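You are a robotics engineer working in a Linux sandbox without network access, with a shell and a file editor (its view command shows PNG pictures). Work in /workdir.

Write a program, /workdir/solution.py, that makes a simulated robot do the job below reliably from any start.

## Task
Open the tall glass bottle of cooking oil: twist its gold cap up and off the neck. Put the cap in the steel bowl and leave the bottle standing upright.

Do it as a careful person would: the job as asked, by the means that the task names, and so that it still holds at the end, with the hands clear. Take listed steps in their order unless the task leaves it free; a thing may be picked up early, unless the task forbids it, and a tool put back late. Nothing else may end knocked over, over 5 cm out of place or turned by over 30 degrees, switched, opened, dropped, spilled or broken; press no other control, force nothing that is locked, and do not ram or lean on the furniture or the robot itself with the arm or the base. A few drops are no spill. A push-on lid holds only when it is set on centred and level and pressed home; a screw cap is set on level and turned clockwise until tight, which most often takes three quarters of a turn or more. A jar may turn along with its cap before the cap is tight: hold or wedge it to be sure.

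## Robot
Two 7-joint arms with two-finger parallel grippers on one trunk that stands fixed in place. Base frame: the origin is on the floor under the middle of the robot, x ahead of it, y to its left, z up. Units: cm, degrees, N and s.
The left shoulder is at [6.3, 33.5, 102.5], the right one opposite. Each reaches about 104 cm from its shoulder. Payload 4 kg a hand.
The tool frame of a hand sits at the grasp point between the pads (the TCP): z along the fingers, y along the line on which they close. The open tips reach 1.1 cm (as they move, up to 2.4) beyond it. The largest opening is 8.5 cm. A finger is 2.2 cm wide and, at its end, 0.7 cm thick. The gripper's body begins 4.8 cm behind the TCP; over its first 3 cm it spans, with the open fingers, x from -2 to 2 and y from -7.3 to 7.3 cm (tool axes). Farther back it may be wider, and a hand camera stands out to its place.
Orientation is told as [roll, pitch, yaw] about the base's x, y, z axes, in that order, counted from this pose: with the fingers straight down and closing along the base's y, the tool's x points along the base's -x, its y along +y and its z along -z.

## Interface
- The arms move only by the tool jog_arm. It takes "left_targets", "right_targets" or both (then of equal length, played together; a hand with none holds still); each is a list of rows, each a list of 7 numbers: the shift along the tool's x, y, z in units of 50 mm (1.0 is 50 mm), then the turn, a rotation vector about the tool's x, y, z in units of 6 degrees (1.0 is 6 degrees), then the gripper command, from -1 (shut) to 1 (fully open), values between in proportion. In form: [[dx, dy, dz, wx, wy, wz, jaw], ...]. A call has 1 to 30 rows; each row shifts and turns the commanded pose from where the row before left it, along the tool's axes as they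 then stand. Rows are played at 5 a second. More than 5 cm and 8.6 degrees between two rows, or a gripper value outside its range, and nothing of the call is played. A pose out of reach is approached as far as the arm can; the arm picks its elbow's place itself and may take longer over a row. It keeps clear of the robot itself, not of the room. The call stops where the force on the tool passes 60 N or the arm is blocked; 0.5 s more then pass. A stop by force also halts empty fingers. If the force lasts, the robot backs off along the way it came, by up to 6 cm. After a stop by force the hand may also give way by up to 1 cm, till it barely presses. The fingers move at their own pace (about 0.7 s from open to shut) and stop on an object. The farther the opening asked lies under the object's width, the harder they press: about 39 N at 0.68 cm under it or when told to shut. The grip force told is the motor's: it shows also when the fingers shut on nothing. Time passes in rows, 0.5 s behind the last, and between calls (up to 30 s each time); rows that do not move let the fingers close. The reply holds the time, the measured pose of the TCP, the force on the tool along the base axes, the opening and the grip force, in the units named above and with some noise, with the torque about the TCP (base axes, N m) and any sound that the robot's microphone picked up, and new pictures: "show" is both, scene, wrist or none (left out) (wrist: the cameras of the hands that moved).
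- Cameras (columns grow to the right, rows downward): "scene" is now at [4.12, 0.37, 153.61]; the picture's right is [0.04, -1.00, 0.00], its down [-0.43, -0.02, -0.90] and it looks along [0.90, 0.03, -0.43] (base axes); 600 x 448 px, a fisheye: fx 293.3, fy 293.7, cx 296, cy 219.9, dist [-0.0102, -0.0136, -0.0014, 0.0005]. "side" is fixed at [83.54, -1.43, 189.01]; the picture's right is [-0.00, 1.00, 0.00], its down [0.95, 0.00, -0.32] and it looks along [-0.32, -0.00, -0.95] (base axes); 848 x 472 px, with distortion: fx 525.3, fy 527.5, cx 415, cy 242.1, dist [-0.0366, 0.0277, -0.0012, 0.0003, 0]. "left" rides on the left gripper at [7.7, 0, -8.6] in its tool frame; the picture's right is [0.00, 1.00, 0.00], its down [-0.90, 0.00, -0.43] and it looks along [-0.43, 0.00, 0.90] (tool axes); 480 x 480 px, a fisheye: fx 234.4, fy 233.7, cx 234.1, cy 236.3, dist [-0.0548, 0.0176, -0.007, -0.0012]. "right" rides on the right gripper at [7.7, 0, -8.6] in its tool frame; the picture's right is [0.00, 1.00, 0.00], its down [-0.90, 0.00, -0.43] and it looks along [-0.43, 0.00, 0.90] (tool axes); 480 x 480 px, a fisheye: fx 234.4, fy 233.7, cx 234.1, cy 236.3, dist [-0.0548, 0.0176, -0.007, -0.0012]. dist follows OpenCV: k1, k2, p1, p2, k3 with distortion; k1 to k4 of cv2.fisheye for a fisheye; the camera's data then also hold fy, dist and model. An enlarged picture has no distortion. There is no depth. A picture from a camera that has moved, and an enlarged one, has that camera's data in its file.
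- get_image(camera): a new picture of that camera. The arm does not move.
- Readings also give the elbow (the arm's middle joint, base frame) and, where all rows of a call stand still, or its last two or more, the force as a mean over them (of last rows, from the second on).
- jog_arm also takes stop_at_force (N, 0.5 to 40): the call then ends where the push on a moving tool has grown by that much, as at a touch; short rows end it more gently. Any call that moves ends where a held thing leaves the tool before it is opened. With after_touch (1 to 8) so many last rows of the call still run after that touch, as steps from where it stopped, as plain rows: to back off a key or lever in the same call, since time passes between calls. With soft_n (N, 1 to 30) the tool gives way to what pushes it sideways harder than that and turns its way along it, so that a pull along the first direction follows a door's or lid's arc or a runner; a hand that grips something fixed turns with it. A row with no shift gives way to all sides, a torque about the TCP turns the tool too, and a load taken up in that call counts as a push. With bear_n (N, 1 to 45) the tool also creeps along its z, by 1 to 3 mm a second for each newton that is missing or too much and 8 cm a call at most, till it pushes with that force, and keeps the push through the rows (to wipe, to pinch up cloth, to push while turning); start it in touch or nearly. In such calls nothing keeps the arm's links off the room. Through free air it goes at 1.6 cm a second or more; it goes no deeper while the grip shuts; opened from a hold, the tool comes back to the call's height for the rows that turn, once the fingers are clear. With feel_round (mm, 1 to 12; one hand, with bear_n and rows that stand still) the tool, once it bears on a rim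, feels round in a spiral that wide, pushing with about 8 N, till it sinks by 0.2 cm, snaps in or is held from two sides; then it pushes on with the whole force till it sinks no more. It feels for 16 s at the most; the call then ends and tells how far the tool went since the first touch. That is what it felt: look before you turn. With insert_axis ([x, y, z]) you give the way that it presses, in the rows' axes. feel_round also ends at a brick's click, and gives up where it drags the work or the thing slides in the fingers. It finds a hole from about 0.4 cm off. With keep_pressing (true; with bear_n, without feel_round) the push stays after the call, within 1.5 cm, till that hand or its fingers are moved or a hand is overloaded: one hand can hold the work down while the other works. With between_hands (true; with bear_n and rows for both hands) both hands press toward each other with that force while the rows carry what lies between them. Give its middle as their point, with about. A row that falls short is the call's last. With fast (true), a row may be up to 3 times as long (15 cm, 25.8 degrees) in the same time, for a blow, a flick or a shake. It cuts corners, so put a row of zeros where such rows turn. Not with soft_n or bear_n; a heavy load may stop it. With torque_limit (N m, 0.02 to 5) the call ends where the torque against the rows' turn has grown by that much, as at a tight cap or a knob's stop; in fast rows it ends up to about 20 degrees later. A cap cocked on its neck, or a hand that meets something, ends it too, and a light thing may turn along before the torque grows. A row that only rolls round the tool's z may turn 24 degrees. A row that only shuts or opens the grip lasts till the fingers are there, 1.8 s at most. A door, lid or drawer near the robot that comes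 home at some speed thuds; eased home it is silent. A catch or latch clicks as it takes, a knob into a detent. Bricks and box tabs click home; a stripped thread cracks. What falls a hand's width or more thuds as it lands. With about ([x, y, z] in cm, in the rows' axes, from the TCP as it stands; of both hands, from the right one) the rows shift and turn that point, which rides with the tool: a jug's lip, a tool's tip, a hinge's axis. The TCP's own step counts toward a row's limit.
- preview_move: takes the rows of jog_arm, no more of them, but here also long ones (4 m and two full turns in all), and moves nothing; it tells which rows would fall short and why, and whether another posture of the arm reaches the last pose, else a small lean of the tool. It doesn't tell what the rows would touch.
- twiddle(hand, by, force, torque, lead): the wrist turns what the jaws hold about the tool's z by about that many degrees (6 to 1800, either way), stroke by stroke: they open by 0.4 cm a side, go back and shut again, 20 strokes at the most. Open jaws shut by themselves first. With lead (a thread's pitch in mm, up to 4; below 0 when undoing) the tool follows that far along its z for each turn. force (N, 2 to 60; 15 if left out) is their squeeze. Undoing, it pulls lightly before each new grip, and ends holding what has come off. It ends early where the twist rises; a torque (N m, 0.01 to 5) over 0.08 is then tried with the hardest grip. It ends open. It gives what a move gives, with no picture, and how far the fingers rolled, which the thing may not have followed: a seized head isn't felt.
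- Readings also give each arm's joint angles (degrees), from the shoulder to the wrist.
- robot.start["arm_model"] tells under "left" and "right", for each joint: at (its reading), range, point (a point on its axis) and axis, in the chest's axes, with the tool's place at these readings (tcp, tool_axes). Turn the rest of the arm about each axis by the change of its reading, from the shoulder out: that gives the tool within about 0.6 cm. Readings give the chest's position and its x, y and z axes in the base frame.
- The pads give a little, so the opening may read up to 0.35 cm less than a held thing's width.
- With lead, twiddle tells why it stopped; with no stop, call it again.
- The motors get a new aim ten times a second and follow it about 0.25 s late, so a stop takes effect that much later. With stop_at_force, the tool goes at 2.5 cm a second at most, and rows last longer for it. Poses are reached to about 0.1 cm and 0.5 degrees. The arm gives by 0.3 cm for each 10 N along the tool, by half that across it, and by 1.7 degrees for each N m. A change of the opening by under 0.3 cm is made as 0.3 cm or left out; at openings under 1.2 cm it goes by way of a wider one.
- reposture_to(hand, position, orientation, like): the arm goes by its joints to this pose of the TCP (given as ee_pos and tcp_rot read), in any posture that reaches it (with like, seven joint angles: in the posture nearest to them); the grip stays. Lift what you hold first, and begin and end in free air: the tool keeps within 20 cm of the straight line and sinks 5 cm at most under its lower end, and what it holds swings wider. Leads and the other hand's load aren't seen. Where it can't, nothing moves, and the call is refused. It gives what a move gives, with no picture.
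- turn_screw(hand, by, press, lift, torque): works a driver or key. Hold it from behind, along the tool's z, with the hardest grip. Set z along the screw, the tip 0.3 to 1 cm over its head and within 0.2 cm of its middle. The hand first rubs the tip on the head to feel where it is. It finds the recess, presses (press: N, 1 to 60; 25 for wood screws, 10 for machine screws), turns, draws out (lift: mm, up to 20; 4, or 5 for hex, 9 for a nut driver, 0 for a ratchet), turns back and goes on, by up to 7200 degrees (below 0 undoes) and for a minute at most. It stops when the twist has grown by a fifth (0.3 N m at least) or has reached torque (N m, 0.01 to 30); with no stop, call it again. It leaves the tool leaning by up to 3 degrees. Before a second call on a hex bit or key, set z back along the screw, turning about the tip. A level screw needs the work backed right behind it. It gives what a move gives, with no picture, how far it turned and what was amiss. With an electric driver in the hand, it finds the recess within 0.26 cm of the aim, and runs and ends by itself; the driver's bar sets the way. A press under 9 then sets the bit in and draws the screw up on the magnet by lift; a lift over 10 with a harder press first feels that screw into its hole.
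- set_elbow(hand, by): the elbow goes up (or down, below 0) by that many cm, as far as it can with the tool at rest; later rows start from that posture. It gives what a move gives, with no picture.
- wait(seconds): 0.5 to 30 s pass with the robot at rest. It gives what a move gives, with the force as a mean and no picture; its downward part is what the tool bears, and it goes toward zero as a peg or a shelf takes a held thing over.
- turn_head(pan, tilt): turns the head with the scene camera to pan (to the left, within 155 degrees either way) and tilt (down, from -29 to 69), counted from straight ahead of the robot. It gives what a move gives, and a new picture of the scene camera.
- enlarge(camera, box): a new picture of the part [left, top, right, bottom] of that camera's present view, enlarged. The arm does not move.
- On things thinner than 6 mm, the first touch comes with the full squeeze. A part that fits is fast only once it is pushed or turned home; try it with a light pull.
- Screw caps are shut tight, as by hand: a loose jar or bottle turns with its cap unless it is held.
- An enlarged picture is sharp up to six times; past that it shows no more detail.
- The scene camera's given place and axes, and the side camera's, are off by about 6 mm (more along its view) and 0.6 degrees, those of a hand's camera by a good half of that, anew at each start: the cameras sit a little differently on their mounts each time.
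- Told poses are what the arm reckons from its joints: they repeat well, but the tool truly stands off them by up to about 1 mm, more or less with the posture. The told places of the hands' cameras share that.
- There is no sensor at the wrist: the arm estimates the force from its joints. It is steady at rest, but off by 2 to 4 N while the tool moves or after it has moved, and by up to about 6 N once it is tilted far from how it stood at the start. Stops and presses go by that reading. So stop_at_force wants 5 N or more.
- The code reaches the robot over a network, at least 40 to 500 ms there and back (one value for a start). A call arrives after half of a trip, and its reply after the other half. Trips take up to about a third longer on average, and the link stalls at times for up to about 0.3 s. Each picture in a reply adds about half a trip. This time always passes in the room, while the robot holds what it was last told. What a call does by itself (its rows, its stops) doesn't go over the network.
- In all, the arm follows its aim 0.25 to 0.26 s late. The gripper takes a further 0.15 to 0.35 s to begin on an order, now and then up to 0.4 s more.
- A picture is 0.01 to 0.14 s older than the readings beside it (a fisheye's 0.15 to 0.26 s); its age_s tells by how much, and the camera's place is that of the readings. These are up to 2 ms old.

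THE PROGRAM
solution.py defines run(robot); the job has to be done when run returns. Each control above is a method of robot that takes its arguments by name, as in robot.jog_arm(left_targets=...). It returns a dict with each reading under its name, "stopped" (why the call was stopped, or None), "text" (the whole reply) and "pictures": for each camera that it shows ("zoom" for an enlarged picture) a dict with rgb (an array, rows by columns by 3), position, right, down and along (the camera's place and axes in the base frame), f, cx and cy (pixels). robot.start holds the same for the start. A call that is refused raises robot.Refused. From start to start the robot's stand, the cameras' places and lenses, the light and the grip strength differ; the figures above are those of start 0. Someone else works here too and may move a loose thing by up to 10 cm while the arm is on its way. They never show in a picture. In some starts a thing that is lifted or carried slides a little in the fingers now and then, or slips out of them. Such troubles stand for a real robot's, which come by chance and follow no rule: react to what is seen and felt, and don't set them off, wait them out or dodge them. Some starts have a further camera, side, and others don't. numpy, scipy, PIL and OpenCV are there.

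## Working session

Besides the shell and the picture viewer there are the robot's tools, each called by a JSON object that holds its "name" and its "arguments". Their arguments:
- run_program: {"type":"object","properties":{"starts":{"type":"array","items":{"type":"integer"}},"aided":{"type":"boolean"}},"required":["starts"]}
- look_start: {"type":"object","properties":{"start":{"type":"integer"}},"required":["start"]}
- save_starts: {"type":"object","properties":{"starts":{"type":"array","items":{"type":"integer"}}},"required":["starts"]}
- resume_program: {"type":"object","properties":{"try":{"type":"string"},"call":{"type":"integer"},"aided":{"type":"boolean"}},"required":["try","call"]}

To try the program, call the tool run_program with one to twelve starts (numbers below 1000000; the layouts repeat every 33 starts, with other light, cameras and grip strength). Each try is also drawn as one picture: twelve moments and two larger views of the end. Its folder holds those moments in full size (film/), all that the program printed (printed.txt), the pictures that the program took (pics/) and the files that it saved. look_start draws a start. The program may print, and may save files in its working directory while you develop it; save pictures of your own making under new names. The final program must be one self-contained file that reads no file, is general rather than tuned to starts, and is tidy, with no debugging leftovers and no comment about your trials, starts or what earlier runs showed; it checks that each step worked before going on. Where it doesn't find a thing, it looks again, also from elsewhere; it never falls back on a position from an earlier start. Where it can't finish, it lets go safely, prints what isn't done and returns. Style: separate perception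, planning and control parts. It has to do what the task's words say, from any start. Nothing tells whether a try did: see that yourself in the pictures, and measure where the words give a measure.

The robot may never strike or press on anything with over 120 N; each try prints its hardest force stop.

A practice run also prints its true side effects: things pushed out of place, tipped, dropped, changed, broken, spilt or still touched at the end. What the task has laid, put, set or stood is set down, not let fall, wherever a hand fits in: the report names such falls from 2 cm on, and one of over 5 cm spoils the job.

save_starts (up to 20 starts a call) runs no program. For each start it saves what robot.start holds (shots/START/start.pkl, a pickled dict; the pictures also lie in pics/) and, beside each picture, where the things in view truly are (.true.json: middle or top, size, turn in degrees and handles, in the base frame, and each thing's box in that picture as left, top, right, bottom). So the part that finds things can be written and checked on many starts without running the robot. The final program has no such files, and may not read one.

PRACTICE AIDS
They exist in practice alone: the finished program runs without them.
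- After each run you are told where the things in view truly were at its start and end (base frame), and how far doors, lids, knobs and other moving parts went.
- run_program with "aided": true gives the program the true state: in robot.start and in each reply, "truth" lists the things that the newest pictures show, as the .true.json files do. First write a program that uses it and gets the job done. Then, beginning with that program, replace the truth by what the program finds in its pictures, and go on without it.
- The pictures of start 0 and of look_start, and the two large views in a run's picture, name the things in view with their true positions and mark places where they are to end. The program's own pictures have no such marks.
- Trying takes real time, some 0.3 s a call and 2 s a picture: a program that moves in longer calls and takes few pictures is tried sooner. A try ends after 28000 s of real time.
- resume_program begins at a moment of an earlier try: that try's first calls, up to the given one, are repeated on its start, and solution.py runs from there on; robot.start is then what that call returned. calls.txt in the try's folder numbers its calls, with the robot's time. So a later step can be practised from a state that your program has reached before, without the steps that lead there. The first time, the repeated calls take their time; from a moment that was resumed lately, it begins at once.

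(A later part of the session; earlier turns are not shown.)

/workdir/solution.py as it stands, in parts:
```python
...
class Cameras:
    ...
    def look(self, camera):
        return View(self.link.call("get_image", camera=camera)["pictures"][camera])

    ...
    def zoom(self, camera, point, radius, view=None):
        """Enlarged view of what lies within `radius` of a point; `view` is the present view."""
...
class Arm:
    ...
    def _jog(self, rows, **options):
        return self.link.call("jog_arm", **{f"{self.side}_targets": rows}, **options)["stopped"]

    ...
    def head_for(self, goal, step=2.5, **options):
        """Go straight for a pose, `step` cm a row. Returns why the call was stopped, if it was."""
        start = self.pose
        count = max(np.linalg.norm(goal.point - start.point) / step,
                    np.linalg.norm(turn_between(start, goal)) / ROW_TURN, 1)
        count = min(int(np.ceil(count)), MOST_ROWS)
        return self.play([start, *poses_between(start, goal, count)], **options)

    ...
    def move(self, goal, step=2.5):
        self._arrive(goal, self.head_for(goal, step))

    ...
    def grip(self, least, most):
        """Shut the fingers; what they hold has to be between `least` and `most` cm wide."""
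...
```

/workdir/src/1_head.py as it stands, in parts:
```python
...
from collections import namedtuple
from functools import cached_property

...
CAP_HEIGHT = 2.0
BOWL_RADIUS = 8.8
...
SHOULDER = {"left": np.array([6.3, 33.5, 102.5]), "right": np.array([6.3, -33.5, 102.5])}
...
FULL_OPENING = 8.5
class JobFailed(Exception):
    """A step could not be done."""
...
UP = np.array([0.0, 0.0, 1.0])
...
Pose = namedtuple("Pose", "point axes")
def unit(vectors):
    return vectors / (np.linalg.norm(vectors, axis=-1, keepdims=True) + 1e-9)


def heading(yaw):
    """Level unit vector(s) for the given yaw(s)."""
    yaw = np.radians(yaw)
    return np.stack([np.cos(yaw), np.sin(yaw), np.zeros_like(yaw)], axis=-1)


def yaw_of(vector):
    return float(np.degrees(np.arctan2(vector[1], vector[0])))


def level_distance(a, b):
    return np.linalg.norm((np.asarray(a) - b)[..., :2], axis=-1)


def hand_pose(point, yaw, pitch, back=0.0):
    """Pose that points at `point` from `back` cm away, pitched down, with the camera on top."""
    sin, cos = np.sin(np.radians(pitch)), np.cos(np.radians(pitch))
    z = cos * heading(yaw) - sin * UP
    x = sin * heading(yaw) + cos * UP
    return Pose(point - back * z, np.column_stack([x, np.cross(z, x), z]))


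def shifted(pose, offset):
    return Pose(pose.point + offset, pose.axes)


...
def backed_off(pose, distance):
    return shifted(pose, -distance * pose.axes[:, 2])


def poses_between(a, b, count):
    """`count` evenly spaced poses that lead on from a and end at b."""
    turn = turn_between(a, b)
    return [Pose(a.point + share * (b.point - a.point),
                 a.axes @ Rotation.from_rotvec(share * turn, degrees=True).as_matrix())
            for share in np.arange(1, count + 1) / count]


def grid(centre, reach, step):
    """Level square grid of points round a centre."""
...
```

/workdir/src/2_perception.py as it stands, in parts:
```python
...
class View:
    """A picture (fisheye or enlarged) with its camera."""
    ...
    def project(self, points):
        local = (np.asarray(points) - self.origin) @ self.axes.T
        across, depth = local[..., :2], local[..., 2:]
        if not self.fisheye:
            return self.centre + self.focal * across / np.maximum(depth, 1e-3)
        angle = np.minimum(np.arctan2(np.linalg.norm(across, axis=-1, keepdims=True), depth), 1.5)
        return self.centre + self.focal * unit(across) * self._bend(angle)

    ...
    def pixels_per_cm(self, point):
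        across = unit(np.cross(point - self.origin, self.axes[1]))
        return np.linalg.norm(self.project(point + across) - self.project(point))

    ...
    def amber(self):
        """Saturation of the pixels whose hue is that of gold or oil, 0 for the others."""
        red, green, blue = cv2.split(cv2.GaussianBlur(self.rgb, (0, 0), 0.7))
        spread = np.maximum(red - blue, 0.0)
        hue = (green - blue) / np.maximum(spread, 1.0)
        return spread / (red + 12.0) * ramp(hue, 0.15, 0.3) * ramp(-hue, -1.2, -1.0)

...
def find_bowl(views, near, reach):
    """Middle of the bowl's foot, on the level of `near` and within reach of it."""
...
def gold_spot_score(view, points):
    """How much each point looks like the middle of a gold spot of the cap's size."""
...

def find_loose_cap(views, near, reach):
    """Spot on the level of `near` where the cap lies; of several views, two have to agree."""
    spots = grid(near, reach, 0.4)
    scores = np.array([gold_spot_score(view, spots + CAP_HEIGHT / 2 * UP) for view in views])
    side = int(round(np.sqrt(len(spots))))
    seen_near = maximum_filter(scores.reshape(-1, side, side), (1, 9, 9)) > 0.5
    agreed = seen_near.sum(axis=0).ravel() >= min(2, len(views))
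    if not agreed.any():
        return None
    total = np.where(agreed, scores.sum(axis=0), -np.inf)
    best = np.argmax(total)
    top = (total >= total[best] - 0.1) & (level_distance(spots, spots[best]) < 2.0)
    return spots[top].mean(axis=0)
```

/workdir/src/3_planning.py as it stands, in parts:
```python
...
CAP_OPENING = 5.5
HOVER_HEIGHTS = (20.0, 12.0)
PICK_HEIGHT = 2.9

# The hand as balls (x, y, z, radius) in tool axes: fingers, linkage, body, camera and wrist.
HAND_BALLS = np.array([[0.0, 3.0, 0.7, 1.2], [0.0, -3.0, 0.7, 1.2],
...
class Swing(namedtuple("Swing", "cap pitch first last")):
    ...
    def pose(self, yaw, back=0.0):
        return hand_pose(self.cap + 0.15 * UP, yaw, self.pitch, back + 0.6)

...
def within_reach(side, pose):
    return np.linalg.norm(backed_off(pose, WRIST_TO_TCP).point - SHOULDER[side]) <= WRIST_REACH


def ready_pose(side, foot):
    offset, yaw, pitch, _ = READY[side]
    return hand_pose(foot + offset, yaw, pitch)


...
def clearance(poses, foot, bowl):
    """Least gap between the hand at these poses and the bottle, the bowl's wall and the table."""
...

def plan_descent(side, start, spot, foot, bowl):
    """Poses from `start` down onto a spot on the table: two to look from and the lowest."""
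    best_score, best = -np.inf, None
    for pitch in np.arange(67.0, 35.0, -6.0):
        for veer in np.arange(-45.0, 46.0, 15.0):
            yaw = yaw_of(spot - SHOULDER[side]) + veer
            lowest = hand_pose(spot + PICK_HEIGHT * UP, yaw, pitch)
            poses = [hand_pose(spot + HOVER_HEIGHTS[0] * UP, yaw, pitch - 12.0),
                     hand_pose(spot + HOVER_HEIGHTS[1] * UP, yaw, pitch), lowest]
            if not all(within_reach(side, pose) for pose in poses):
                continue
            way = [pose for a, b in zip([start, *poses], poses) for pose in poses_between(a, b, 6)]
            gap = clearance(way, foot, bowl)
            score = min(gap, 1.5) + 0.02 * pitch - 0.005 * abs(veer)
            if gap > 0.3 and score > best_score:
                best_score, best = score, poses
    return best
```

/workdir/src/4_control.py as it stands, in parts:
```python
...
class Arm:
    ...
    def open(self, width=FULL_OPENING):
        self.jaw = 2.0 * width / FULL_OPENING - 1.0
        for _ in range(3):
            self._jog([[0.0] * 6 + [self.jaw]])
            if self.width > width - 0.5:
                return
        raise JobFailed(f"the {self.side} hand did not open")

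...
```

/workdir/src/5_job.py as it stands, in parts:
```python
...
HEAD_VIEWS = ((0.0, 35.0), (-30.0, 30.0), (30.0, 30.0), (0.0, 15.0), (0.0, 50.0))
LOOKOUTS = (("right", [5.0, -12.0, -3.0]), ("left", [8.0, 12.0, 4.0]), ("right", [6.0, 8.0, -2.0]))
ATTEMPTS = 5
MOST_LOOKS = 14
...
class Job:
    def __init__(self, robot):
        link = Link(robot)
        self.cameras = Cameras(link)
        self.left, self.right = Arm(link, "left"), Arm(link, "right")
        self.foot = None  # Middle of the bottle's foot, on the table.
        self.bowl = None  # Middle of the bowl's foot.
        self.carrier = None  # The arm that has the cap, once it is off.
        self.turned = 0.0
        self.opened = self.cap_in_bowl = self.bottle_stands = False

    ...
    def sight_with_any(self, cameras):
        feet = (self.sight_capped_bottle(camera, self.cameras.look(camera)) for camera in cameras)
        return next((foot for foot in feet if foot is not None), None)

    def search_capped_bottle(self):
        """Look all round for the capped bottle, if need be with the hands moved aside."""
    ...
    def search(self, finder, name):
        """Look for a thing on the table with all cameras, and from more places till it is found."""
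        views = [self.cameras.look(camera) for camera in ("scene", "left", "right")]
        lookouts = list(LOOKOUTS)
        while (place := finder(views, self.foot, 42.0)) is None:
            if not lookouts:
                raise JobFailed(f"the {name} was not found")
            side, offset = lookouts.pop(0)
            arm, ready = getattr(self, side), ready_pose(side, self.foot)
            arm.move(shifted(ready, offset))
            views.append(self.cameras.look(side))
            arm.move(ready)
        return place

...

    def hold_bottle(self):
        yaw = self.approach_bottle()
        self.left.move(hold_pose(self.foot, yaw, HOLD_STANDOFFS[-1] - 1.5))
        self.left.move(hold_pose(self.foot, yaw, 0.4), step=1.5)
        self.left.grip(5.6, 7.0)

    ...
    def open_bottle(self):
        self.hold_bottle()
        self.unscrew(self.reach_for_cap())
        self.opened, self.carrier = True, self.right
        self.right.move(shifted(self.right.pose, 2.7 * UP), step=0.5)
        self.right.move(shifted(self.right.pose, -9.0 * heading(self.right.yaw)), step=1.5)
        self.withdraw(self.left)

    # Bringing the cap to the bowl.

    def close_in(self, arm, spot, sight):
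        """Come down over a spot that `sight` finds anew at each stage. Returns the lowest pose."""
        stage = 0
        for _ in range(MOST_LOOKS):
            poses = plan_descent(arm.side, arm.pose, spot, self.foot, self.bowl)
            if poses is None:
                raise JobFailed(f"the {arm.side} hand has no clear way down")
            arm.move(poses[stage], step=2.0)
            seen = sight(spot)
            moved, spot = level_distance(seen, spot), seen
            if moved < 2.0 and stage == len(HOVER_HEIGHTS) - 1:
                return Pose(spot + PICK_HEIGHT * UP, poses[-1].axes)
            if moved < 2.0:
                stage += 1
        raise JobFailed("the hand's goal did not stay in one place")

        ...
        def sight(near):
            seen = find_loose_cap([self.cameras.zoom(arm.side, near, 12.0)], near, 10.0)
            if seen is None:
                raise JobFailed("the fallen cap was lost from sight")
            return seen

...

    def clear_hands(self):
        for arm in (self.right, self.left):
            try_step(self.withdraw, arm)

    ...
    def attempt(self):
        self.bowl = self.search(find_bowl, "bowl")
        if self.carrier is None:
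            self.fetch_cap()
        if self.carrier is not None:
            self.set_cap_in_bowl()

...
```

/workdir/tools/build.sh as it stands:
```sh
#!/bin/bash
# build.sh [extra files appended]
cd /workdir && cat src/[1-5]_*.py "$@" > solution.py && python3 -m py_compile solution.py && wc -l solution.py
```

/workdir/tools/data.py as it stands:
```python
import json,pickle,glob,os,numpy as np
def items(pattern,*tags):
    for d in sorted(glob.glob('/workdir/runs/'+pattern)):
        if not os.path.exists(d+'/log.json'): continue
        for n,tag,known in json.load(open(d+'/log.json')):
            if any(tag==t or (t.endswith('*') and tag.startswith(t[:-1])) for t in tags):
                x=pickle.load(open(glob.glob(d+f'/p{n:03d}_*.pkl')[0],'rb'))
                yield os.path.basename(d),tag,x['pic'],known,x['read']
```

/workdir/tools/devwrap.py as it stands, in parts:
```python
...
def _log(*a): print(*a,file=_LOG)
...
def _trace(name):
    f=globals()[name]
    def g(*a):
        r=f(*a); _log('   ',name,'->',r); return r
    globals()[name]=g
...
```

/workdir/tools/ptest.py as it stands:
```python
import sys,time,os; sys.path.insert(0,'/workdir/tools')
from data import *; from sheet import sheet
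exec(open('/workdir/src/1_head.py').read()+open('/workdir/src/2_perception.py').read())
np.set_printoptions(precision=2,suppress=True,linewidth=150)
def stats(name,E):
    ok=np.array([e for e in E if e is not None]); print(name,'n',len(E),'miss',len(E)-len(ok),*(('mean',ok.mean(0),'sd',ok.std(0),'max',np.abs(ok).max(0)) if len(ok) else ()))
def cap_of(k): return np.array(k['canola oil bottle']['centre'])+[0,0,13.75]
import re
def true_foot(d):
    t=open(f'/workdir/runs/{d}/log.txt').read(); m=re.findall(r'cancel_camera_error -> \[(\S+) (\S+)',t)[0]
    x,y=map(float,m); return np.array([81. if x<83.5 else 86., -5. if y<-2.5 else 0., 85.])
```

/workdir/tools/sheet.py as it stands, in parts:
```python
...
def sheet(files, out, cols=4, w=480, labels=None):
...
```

View /workdir/viz/s.png

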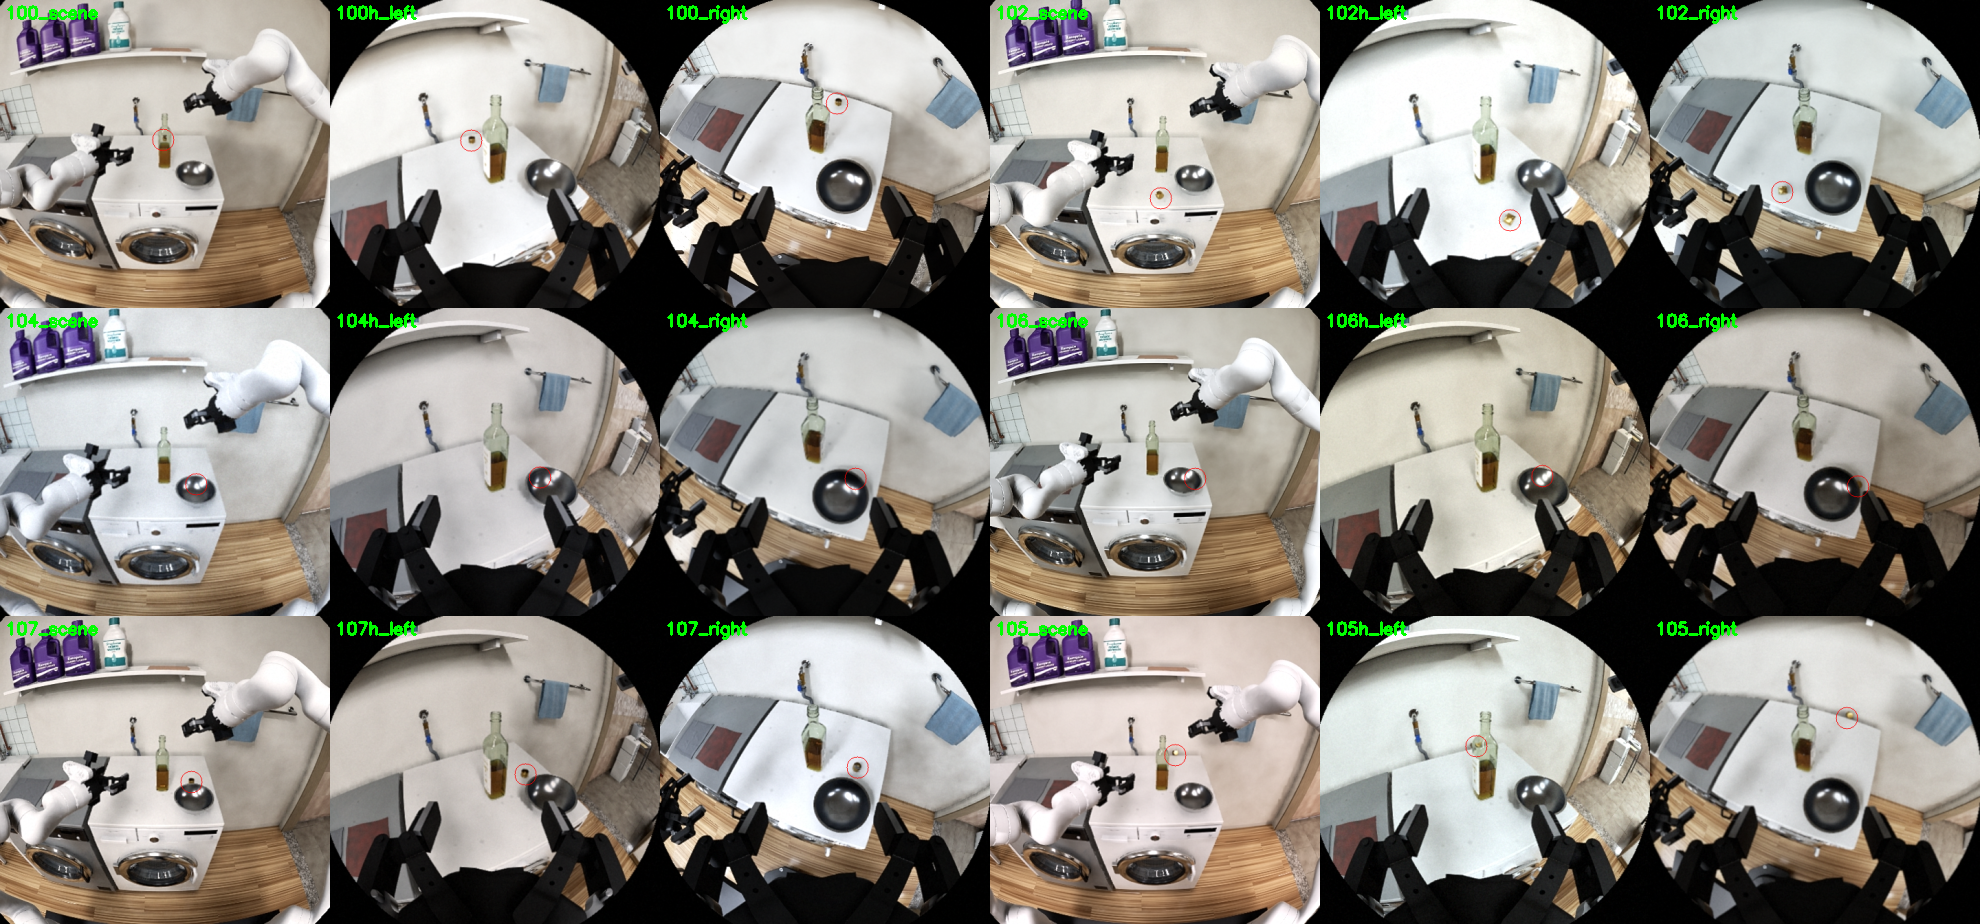

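```bash
cd /workdir && cat > /tmp/t8.py <<'E'
exec(open('/workdir/tools/ptest.py').read())
def hidden(view, spots, foot):
    way=unit((spots-view.origin)*[1,1,0]); to=(foot-view.origin)*[1,1,0]
    along=way@to; aside=np.abs(np.cross(way,to)[:,2]); rng=level_distance(spots,view.origin)
    h=(view.origin[2]-foot[2])*(1-(along+4)/rng)
    return (aside<5)&(along<rng+5)&(h<14)
for s in range(100,108):
    it=[x for x in items(f'013_start{s}','search_scene','search_left','search_right','<listcomp>_scene','<listcomp>_left','<listcomp>_right')][9:12]
    k=it[0][3]; c=np.array(k['lid']['centre']); foot=cap_of(k)-28.15*UP
    spots=grid(foot,42,.4); o=[]
    for d,tag,p,k,r in it:
        v=View(p); sc=gold_spot_score(v,spots+UP)*~hidden(v,spots,foot); near=level_distance(spots,c)<2.5
        far=level_distance(spots,c)>5
        o.append('%s true %.2f other %.2f at %s'%(tag[-5:],sc[near].max(),sc[far].max(),spots[far][sc[far].argmax()][:2].round()))
    print(s,c,k['lid']['tilt'],' | '.join(o))
E
python3 /tmp/t8.py
```

```text
100 [110.4  -0.8  86. ] 180 scene true -0.00 other 0.34 at [ 47. -23.] | _left true 0.69 other 0.58 at [44. -9.] | right true 0.60 other 0.40 at [ 82. -29.]
101 [64.8 -1.6 86. ] 0 scene true 0.89 other 0.28 at [ 46. -23.] | _left true 0.97 other 0.62 at [40. -7.] | right true 0.90 other 0.51 at [ 43. -11.]
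102 [62.  -3.6 86.6] 90 scene true 0.84 other 0.31 at [ 46. -27.] | _left true 0.46 other 0.44 at [41. -9.] | right true 0.60 other 0.25 at [ 63. -34.]
103 [106.8  -2.2  87. ] 99 scene true -0.00 other 0.29 at [ 48. -23.] | _left true 0.00 other 0.97 at [86. 33.] | right true 0.00 other 0.82 at [86. 34.]
104 [ 76.8 -16.9  86. ] 180 scene true 0.00 other 0.23 at [ 45. -25.] | _left true 0.00 other 0.54 at [40. -6.] | right true 0.00 other 0.45 at [ 43. -10.]
105 [108.6 -14.3  87.7] 84 scene true 0.03 other 0.34 at [ 39. -11.] | _left true 0.07 other 0.55 at [ 40. -10.] | right true 0.26 other 0.56 at [ 43. -14.]
106 [ 80.1 -22.   86. ] 0 scene true 0.00 other 0.33 at [ 48. -22.] | _left true 0.00 other 0.67 at [45. -5.] | right true 0.57 other 0.48 at [ 54. -31.]
107 [ 84.7 -15.3  86. ] 180 scene true 0.69 other 0.31 at [ 45. -23.] | _left true 0.91 other 0.55 at [41. -2.] | right true 0.16 other 0.49 at [ 43. -10.]
```

```bash
cd /workdir && cat > /tmp/edit.py <<'E'
def sub(f,*pairs):
    f='/workdir/'+f; s=open(f).read()
    for a,b in pairs:
        assert s.count(a)==1,(f,a,s.count(a)); s=s.replace(a,b)
    open(f,'w').write(s)
def between(f,a,b,new):
    f='/workdir/'+f; s=open(f).read(); i=s.index(a); j=s.index(b,i) if b else len(s); open(f,'w').write(s[:i]+new+s[j:])
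E
python3 - <<'E'
exec(open('/tmp/edit.py').read())
between('src/2_perception.py','def find_loose_cap',None,'''def behind_oil(view, spots, foot):
    """Which spots on the table have the bottle's oil on or before them in this view."""
    way = unit(spots - view.origin)
    column = foot + np.arange(0.0, 13.0, 3.0)[:, None] * UP - view.origin
    return np.linalg.norm(np.cross(way[:, None], column), axis=-1).min(axis=1) < 4.5


def find_loose_cap(views, near, reach, foot):
    """Spot on the table where the cap lies; of several views, two have to agree."""
    spots = grid(near, reach, 0.4)
    scores = np.array([gold_spot_score(view, spots + CAP_HEIGHT / 2 * UP)
                       * ~behind_oil(view, spots, foot) for view in views])
    side = int(round(np.sqrt(len(spots))))
    seen_near = maximum_filter(scores.reshape(-1, side, side), (1, 9, 9)) > 0.4
    agreed = seen_near.sum(axis=0).ravel() >= min(2, len(views))
    if not agreed.any():
        return None
    total = np.where(agreed, scores.sum(axis=0), -np.inf)
    best = np.argmax(total)
    top = (total >= total[best] - 0.1) & (level_distance(spots, spots[best]) < 2.0)
    return spots[top].mean(axis=0)


''')
between('src/3_planning.py','def plan_descent',None,'''def plan_retreat(lifted, foot, bowl):
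    """Where the lifted cap waits for the left hand to leave: over the bowl, if that lies back."""
    over_bowl = shifted(lifted, (bowl - lifted.point) * [1.0, 1.0, 0.0])
    forward = heading(yaw_of(lifted.axes[:, 2]))
    if (foot - bowl) @ forward > 6.0 and within_reach("right", over_bowl):
        return over_bowl
    return shifted(lifted, -12.0 * forward)


def plan_descent(start, spot, foot, bowl):
    """The right hand's way down onto a spot on the table: two poses to look from and the lowest."""
    best_score, best = -np.inf, None
    for pitch in np.arange(85.0, 35.0, -6.0):
        for veer in np.arange(-45.0, 61.0, 15.0):
            yaw = yaw_of(spot - SHOULDER["right"]) + veer
            poses = [hand_pose(spot + HOVER_HEIGHTS[0] * UP, yaw, pitch - 12.0),
                     hand_pose(spot + HOVER_HEIGHTS[1] * UP, yaw, pitch),
                     hand_pose(spot + PICK_HEIGHT * UP, yaw, pitch)]
            if not all(within_reach("right", pose) for pose in poses):
                continue
            way = [pose for a, b in zip([start, *poses], poses) for pose in poses_between(a, b, 6)]
            gap = clearance(way, foot, bowl)
            score = min(gap, 1.0) - 0.03 * abs(pitch - SET_DOWN_PITCH) - 0.005 * abs(veer)
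            if gap > 0.0 and score > best_score:
                best_score, best = score, poses
    if best is None:
        raise JobFailed("the right hand has no clear way down within its reach")
    return best


''')
sub('src/3_planning.py',("PICK_HEIGHT = 2.9\n","PICK_HEIGHT = 2.9\nSET_DOWN_PITCH = 67.0  # Clears the bowl's rim, and the cap settles top up.\n"))
sub('src/5_job.py',
 ('self.carrier = None  # The arm that has the cap, once it is off.','self.carrying = False  # The cap is off and in the right hand.'),
 ('''LOOKOUTS = (("right", [5.0, -12.0, -3.0]), ("left", [8.0, 12.0, 4.0]), ("right", [6.0, 8.0, -2.0]))''',
  '''LOOKOUTS = (("right", [16.0, -10.0, -8.0]), ("left", [8.0, 12.0, 4.0]),
            ("right", [18.0, -22.0, -12.0]), ("right", [6.0, 8.0, -2.0]))
SEARCH_REACH = 32.0'''),
 ("finder(views, self.foot, 42.0)","finder(views, self.foot, SEARCH_REACH)"),
 ('''        self.opened, self.carrier = True, self.right
''','''        self.opened = self.carrying = True
'''),
 ("self.right.move(shifted(self.right.pose, -9.0 * heading(self.right.yaw)), step=1.5)","self.right.move(plan_retreat(self.right.pose, self.foot, self.bowl), step=2.0)"),
 ('''        if self.carrier is None:
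            self.fetch_cap()
        if self.carrier is not None:
            self.set_cap_in_bowl()''','''        if not self.carrying:
            self.fetch_cap()
        if self.carrying:
            self.set_cap_in_bowl()'''),
 ('''        if self.carrier is not None:
            try_step''','''        if self.carrying:
            try_step'''))
between('src/5_job.py','    def close_in','    def clear_hands','''    def close_in(self, spot, sight):
        """Come down over a spot that `sight` finds anew at each stage. Returns the lowest pose."""
        stage = 0
        for _ in range(MOST_LOOKS):
            poses = plan_descent(self.right.pose, spot, self.foot, self.bowl)
            self.right.move(poses[stage], step=2.0)
            seen = sight(spot)
            moved, spot = level_distance(seen, spot), seen
            if moved < 2.0 and stage == len(HOVER_HEIGHTS) - 1:
                return Pose(spot + PICK_HEIGHT * UP, poses[-1].axes)
            if moved < 2.0:
                stage += 1
        raise JobFailed("the hand's goal did not stay in one place")

    def sight_bowl(self, near):
        for camera in ("right", "scene"):
            bowl = find_bowl([self.cameras.look(camera)], near, 15.0)
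            if bowl is not None:
                self.bowl = bowl
                return bowl
        raise JobFailed("the bowl was lost from sight")

    def sight_loose_cap(self, near, reach=8.0):
        view = self.cameras.zoom("right", near, reach + 4.0)
        spot = find_loose_cap([view], near, reach, self.foot)
        if spot is None:
            raise JobFailed("the cap was not seen where it should lie")
        return spot

    def lower_cap(self, lowest):
        """Lower the held cap till it bears on something. True if that is at the table's level."""
        touched = (self.right.head_for(shifted(lowest, 2.2 * UP), step=1.0, stop_at_force=9.0)
                   or self.right.head_for(shifted(lowest, -2.2 * UP), step=0.2, stop_at_force=5.0))
        if not self.right.holding:
            raise JobFailed("the cap slipped from the hand")
        return bool(touched) and self.right.pose.point[2] < lowest.point[2] + 1.8

    def set_cap_in_bowl(self):
        lowest = self.close_in(self.bowl, self.sight_bowl)
        hover = self.right.pose
        landed = self.lower_cap(lowest)
        if not landed or level_distance(self.sight_bowl(self.bowl), self.right.pose.point) > 4.0:
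            raise JobFailed("the cap did not reach the bottom of the bowl")
        self.right.open(CAP_OPENING - 0.5)
        self.carrying = False
        self.right.move(hover, step=1.5)
        self.sight_loose_cap(self.bowl, reach=4.5)
        self.cap_in_bowl = True

    def pick_up_cap(self, spot):
        self.right.open(CAP_OPENING)
        lowest = self.close_in(spot, self.sight_loose_cap)
        hover = self.right.pose
        self.right.head_for(lowest, step=1.0, stop_at_force=7.0)
        self.right.grip(1.6, 4.0)
        self.carrying = True
        self.right.move(hover, step=1.5)

    def fetch_cap(self):
        """Get the cap into the right hand from wherever it is, unless it lies in the bowl."""
        foot = self.sight_with_any(("left", "right", "scene"))
        if foot is None and not self.opened:
            foot = self.search_capped_bottle()
        if foot is not None:
            self.foot, self.opened = foot, False
            self.open_bottle()
            return
        self.foot = self.search(find_standing_bottle, "upright bottle")
        spot = self.search(partial(find_loose_cap, foot=self.foot), "cap")
        self.cap_in_bowl = level_distance(spot, self.bowl) < BOWL_RADIUS - 3.0
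        if not self.cap_in_bowl:
            self.pick_up_cap(spot)

    # Getting clear.

    def withdraw(self, arm):
        """Draw a hand straight back and take it to where it waits; only a carried cap is kept."""
        self.carrying = self.carrying and self.right.holding
        keeps_cap = self.carrying and arm is self.right
        if arm.shut and not keeps_cap:
            arm.open(FULL_OPENING if arm.width > 4.5 else CAP_OPENING)
        ready = ready_pose(arm.side, self.foot)
        if np.linalg.norm(arm.pose.point - ready.point) > 3.0:
            arm.head_for(backed_off(arm.pose, 9.0), step=1.5)
            arm.move(ready)

    def set_cap_aside(self):
        """Set a cap that is still in the hand down where the bowl was last seen."""
        self.lower_cap(self.close_in(self.bowl, lambda spot: spot))
        self.carrying = False

''')
sub('src/5_job.py',('''    def hold_bottle(self):
        yaw''','''    def hold_bottle(self):
        self.left.open()
        yaw'''),
('''        self.withdraw(self.left)

''','''        self.withdraw(self.left)
        if not self.carrying:
            raise JobFailed("the cap slipped from the hand")

'''))
sub('src/1_head.py',("import cached_property","import cached_property, partial"))
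E
cat > tools/dev_drop.py <<'E'

# ---- development: let the cap fall once, somewhere on its way
_rng=np.random.default_rng(); _state={'dropped':False}
_set=Job.set_cap_in_bowl
def _dropping(self):
    if not _state['dropped']:
        _state['dropped']=True; arm=self.right
        kind=[0,0,1,1,2][_rng.integers(5)]
        where=[arm.pose.point, self.foot+[_rng.uniform(-14,-9),_rng.uniform(3,12),_rng.uniform(5,7)], self.foot+[_rng.uniform(5,8),_rng.uniform(-20,-12),_rng.uniform(5,7)]][kind]
        _log('DROP',kind,where); print('drop',kind,where)
        if kind:
            arm.move(hand_pose(self.foot+[-13,-8,30],20,35)); 
            arm.move(hand_pose(where+[0,0,14],yaw_of(where-SHOULDER['right']),40)); arm.move(hand_pose(where,yaw_of(where-SHOULDER['right']),45))
        arm._jog([[0.]*6+[.2]]); arm._jog([[0.]*6+[-1.]])
        raise JobFailed('(test) cap let fall')
    _set(self)
Job.set_cap_in_bowl=_dropping
E
sed -i 's/    def g(\*a):/    def g(*a,**k):/; s/r=f(\*a); _log/r=f(*a,**k); _log/' tools/devwrap.py
tools/build.sh tools/devwrap.py tools/dev_drop.py; python3 -m pyflakes solution.py 2>/dev/null | head
```

```text
955 solution.py
```

{"name": "run_program", "arguments": {"starts": [108,109,110,111,112,113,114,115], "aided": true}}

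```text
start 108: the program ran to its end; ended at 397 s after 295 calls; force stops 0; side effects: none; picture: runs/014_start108/film.png
truly, at the start (base frame, cm): canola oil bottle middle [81.0, -5.0, 99.4], turned 180.0 degrees
truly, at the end (base frame, cm): canola oil bottle middle [81.0, -5.0, 99.4], turned 180.0 degrees; lid middle [64.6, -6.2, 86.0], turned 135.0 degrees; washing machine program dial middle [55.6, -1.5, 77.6], turned to -0.0 degrees (shut 0.0, open 315.0); washing machine soap drawer middle [64.7, 16.5, 77.0], slid to 0.0 (shut 0.0, open 20.0); steel bowl middle [68.0, -19.0, 88.2], turned 180.0 degrees
truly, parts that move: washing machine program dial turns from 0 (shut) to 315 (open) degrees: -0 at the start, -0 to -0 on the way, -0 at the end; washing machine soap drawer slides from 0 (shut) to 200 (open) mm: 0 at the start, 0 to 0 on the way, 0 at the end; washing machine stop cock turns from 0 (shut) to 90 (open) degrees: 90 at the start, 90 to 90 on the way, 90 at the end; washing machine power button slides from 0 (shut) to 2 (open) mm: -0 at the start, -0 to -0 on the way, -0 at the end; washing machine start button slides from 0 (shut) to 2 (open) mm: -0 at the start, -0 to -0 on the way, -0 at the end
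drop 1 [69.92 -1.95 91.14]
Setback: (test) cap let fall.
Setback: the cap was not seen where it should lie.
Setback: the cap was not seen where it should lie.
Setback: the cap was not seen where it should lie.
Setback: the cap was not seen where it should lie.
Not done: putting the cap in the bowl.

start 109: the program ran to its end; ended at 230 s after 169 calls; force stops 0; side effects: none; picture: runs/014_start109/film.png
truly, at the start (base frame, cm): canola oil bottle middle [86.0, 0.0, 99.4], turned 180.0 degrees
truly, at the end (base frame, cm): canola oil bottle middle [86.0, 0.1, 99.4], turned -180.0 degrees; lid middle [65.6, -0.2, 86.0], turned 151.0 degrees; washing machine program dial middle [60.6, 3.5, 77.6], turned to -0.0 degrees (shut 0.0, open 315.0); washing machine soap drawer middle [69.7, 21.5, 77.0], slid to 0.0 (shut 0.0, open 20.0); steel bowl middle [73.0, -14.0, 88.2], turned 180.0 degrees
truly, parts that move: washing machine program dial turns from 0 (shut) to 315 (open) degrees: -0 at the start, -0 to -0 on the way, -0 at the end; washing machine soap drawer slides from 0 (shut) to 200 (open) mm: 0 at the start, 0 to 0 on the way, 0 at the end; washing machine stop cock turns from 0 (shut) to 90 (open) degrees: 90 at the start, 90 to 90 on the way, 90 at the end
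drop 1 [72.76 4.02 92.07]
Setback: (test) cap let fall.
Setback: the cap was not found.
Setback: the cap was not found.
Setback: the cap was not found.
Setback: the cap was not found.
Not done: putting the cap in the bowl.

start 110: the program ran to its end; ended at 157 s after 106 calls; force stops 0; side effects: none; picture: runs/014_start110/film.png
truly, at the start (base frame, cm): canola oil bottle middle [81.0, 0.0, 99.4], turned 180.0 degrees
truly, at the end (base frame, cm): canola oil bottle middle [81.0, 0.0, 99.4], turned -180.0 degrees; washing machine program dial middle [55.6, 3.5, 77.6], turned to -0.0 degrees (shut 0.0, open 315.0); washing machine soap drawer middle [64.7, 21.5, 77.0], slid to 0.0 (shut 0.0, open 20.0); steel bowl middle [68.0, -14.0, 88.2], turned 180.0 degrees; lid middle [69.2, -13.0, 87.0], turned -164.0 degrees
truly, parts that move: washing machine program dial turns from 0 (shut) to 315 (open) degrees: -0 at the start, -0 to -0 on the way, -0 at the end; washing machine soap drawer slides from 0 (shut) to 200 (open) mm: 0 at the start, 0 to 0 on the way, 0 at the end; washing machine stop cock turns from 0 (shut) to 90 (open) degrees: 90 at the start, 90 to 90 on the way, 90 at the end
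drop 2 [86.89 -18.01 91.27]
Setback: (test) cap let fall.
Done: the cap lies in the bowl and the open bottle stands upright.

start 111: the program ran to its end; ended at 209 s after 181 calls; force stops 0; side effects: none; picture: runs/014_start111/film.png
truly, at the start (base frame, cm): canola oil bottle middle [81.0, -5.0, 99.4], turned 180.0 degrees
truly, at the end (base frame, cm): canola oil bottle middle [81.1, -4.8, 99.4], turned -180.0 degrees; lid middle [61.2, -3.2, 86.0], turned 139.0 degrees; washing machine program dial middle [55.6, -1.5, 77.6], turned to -0.0 degrees (shut 0.0, open 315.0); washing machine soap drawer middle [64.7, 16.5, 77.0], slid to 0.0 (shut 0.0, open 20.0); steel bowl middle [68.0, -19.0, 88.2], turned 180.0 degrees
truly, parts that move: washing machine program dial turns from 0 (shut) to 315 (open) degrees: -0 at the start, -0 to -0 on the way, -0 at the end; washing machine soap drawer slides from 0 (shut) to 200 (open) mm: 0 at the start, 0 to 0 on the way, 0 at the end; washing machine stop cock turns from 0 (shut) to 90 (open) degrees: 90 at the start, 90 to 90 on the way, 90 at the end; washing machine power button slides from 0 (shut) to 2 (open) mm: -0 at the start, -0 to -0 on the way, -0 at the end; washing machine start button slides from 0 (shut) to 2 (open) mm: -0 at the start, -0 to -0 on the way, -0 at the end
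drop 1 [67.55 -0.35 90.72]
Setback: (test) cap let fall.
Setback: the cap was not seen where it should lie.
Setback: the cap was not seen where it should lie.
Setback: the cap was not seen where it should lie.
Setback: the cap was not seen where it should lie.
Not done: putting the cap in the bowl.

start 112: the program ran to its end; ended at 122 s after 79 calls; force stops 0; side effects: none; picture: runs/014_start112/film.png
truly, at the start (base frame, cm): canola oil bottle middle [86.0, 0.0, 99.4], turned 180.0 degrees
truly, at the end (base frame, cm): canola oil bottle middle [86.0, 0.2, 99.4], turned -179.0 degrees; washing machine program dial middle [60.6, 3.5, 77.6], turned to -0.0 degrees (shut 0.0, open 315.0); washing machine soap drawer middle [69.7, 21.5, 77.0], slid to 0.0 (shut 0.0, open 20.0); steel bowl middle [73.0, -14.0, 88.2], turned 180.0 degrees; lid middle [73.2, -13.2, 86.4], turned 116.0 degrees
truly, parts that move: washing machine program dial turns from 0 (shut) to 315 (open) degrees: -0 at the start, -0 to -0 on the way, -0 at the end; washing machine soap drawer slides from 0 (shut) to 200 (open) mm: 0 at the start, 0 to 0 on the way, 0 at the end; washing machine stop cock turns from 0 (shut) to 90 (open) degrees: 90 at the start, 90 to 90 on the way, 90 at the end
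drop 0 [73.07 -13.34 116.97]
Setback: (test) cap let fall.
Done: the cap lies in the bowl and the open bottle stands upright.

start 113: the program ran to its end; ended at 112 s after 79 calls; force stops 0; side effects: none; picture: runs/014_start113/film.png
truly, at the start (base frame, cm): canola oil bottle middle [81.0, 0.0, 99.4], turned 180.0 degrees
truly, at the end (base frame, cm): canola oil bottle middle [81.1, 0.1, 99.4], turned -179.0 degrees; washing machine program dial middle [55.6, 3.5, 77.6], turned to -0.0 degrees (shut 0.0, open 315.0); washing machine soap drawer middle [64.7, 21.5, 77.0], slid to 0.0 (shut 0.0, open 20.0); steel bowl middle [68.0, -14.0, 88.2], turned 180.0 degrees; lid middle [68.9, -13.3, 86.4], turned 120.0 degrees
truly, parts that move: washing machine program dial turns from 0 (shut) to 315 (open) degrees: -0 at the start, -0 to -0 on the way, -0 at the end; washing machine soap drawer slides from 0 (shut) to 200 (open) mm: 0 at the start, 0 to 0 on the way, 0 at the end; washing machine stop cock turns from 0 (shut) to 90 (open) degrees: 90 at the start, 90 to 90 on the way, 90 at the end
drop 0 [68.77 -13.68 117.41]
Setback: (test) cap let fall.
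Done: the cap lies in the bowl and the open bottle stands upright.

start 114: the program ran to its end; ended at 131 s after 81 calls; force stops 0; side effects: none; picture: runs/014_start114/film.png
truly, at the start (base frame, cm): canola oil bottle middle [81.0, -5.0, 99.4], turned 180.0 degrees
truly, at the end (base frame, cm): canola oil bottle middle [81.0, -5.2, 99.4], turned 180.0 degrees; washing machine program dial middle [55.6, -1.5, 77.6], turned to -0.0 degrees (shut 0.0, open 315.0); washing machine soap drawer middle [64.7, 16.5, 77.0], slid to 0.0 (shut 0.0, open 20.0); steel bowl middle [68.0, -19.0, 88.2], turned 180.0 degrees; lid middle [69.1, -19.1, 86.4], turned 113.0 degrees
truly, parts that move: washing machine program dial turns from 0 (shut) to 315 (open) degrees: -0 at the start, -0 to -0 on the way, -0 at the end; washing machine soap drawer slides from 0 (shut) to 200 (open) mm: 0 at the start, 0 to 0 on the way, 0 at the end; washing machine stop cock turns from 0 (shut) to 90 (open) degrees: 90 at the start, 90 to 90 on the way, 90 at the end
drop 0 [68.83 -19.40 117.56]
Setback: (test) cap let fall.
Done: the cap lies in the bowl and the open bottle stands upright.

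start 115: the program ran to its end; ended at 248 s after 178 calls; force stops 0; side effects: none; picture: runs/014_start115/film.png
truly, at the start (base frame, cm): canola oil bottle middle [86.0, 0.0, 99.4], turned 180.0 degrees
truly, at the end (base frame, cm): canola oil bottle middle [86.0, -0.2, 99.4], turned 180.0 degrees; lid middle [64.9, 3.6, 86.0], turned 157.0 degrees; washing machine program dial middle [60.6, 3.5, 77.6], turned to -0.0 degrees (shut 0.0, open 315.0); washing machine soap drawer middle [69.7, 21.5, 77.0], slid to 0.0 (shut 0.0, open 20.0); steel bowl middle [73.0, -14.0, 88.2], turned 180.0 degrees
truly, parts that move: washing machine program dial turns from 0 (shut) to 315 (open) degrees: -0 at the start, -0 to -0 on the way, -0 at the end; washing machine soap drawer slides from 0 (shut) to 200 (open) mm: 0 at the start, 0 to 0 on the way, 0 at the end; washing machine stop cock turns from 0 (shut) to 90 (open) degrees: 90 at the start, 90 to 90 on the way, 90 at the end
drop 1 [72.64 8.86 91.94]
Setback: (test) cap let fall.
Setback: the cap was not seen where it should lie.
Setback: the cap was not seen where it should lie.
Setback: the cap was not seen where it should lie.
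Setback: the cap was not seen where it should lie.
Not done: putting the cap in the bowl.
```

```bash
cd /workdir && cat > /tmp/t9.py <<'E'
exec(open('/workdir/tools/ptest.py').read())
L=[];lab=[]
for s in (108,109,111,115):
    allit=list(items(f'014_start{s}','search_*','<listcomp>*','sight_loose*'))
    it=[x for x in allit if x[1].startswith(('search_','<listcomp>')) and 'capped' not in x[1]][9:12]
    k=it[0][3]; c=np.array(k['lid']['centre']); foot=cap_of(k)-28.15*UP
    spots=grid(foot,32,.4); o=[]
    for d,tag,p,k,r in it:
        v=View(p); sc=gold_spot_score(v,spots+UP); m=behind_oil(v,spots,foot); near=level_distance(spots,c)<2.5
        o.append('%s true %.2f masked %.2f'%(tag[-5:],sc[near].max(),m[near].mean()))
        u=v.project(c).astype(int); h=int(6*v.pixels_per_cm(c)); L.append(np.hstack([p['rgb'][u[1]-h:u[1]+h,u[0]-h:u[0]+h],np.dstack([300*v.amber[u[1]-h:u[1]+h,u[0]-h:u[0]+h]]*3)])); lab.append(d[9:]+tag[-5:])
    print(s,c,k['lid']['tilt'],' | '.join(o))
sheet(L,'/workdir/viz/s.png',3,500,lab)
E
python3 /tmp/t9.py; for s in 108 111 115; do sed -n '/DROP/,$p' runs/014_start$s/log.txt | grep -E "find_loose|close_in" | head -8 | cut -c1-100; done
```

```text
108 [64.6 -6.2 86. ] 180 scene true 0.21 masked 0.00 | _left true 0.39 masked 0.00 | right true 0.00 masked 0.00
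109 [65.6 -0.2 86. ] 180 scene true 0.16 masked 0.00 | _left true 0.18 masked 0.00 | right true 0.00 masked 0.00
111 [61.2 -3.2 86. ] 180 scene true 0.51 masked 0.00 | _left true 0.48 masked 0.00 | right true 0.01 masked 0.00
115 [64.9  3.6 86. ] 180 scene true 0.42 masked 0.00 | _left true 0.22 masked 0.00 | right true 0.00 masked 0.00
    find_loose_cap -> None
    find_loose_cap -> None
    find_loose_cap -> None
    find_loose_cap -> [64.29 -5.74 85.03]
 163.4 close_in         jog r p[64.26 -5.77 105.04] y-20 p55 F[0.9, -1.2, -1.2] w5.48 e[37, -29, 131
    find_loose_cap -> [56.29 -7.00 85.03]
 166.9 close_in         jog r p[56.31 -7.06 105.10] y27 p55 F[-0.3, -1.2, -0.4] w5.48 e[33, -46, 132
    find_loose_cap -> [49.64 -6.56 85.03]
    find_loose_cap -> [62.49 -3.94 85.24]
 133.7 close_in         jog r p[62.44 -3.85 105.32] y28 p55 F[0.3, -0.3, 0.7] w5.52 e[42, -42, 122] 
    find_loose_cap -> [54.60 -4.17 85.24]
 135.8 close_in         jog r p[54.65 -4.30 105.22] y31 p55 F[0.9, -0.4, 0.5] w5.52 e[40, -44, 124] 
    find_loose_cap -> [48.48 -4.11 85.24]
 137.9 close_in         jog r p[48.57 -4.02 105.27] y35 p55 F[0.6, 0.7, 0.0] w5.52 e[39, -45, 126] q
    find_loose_cap -> [43.99 -3.55 85.24]
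 139.8 close_in         jog r p[43.95 -3.53 105.27] y39 p55 F[0.5, -0.3, 1.0] w5.47 e[39, -45, 126] 
    find_loose_cap -> None
    find_loose_cap -> None
    find_loose_cap -> None
    find_loose_cap -> [65.18 4.13 85.22]
 149.9 close_in         jog r p[65.31 4.09 105.18] y32 p55 F[0.4, -2.8, -0.9] w5.51 e[45, -34, 119] 
    find_loose_cap -> None
    find_loose_cap -> None
    find_loose_cap -> None
```

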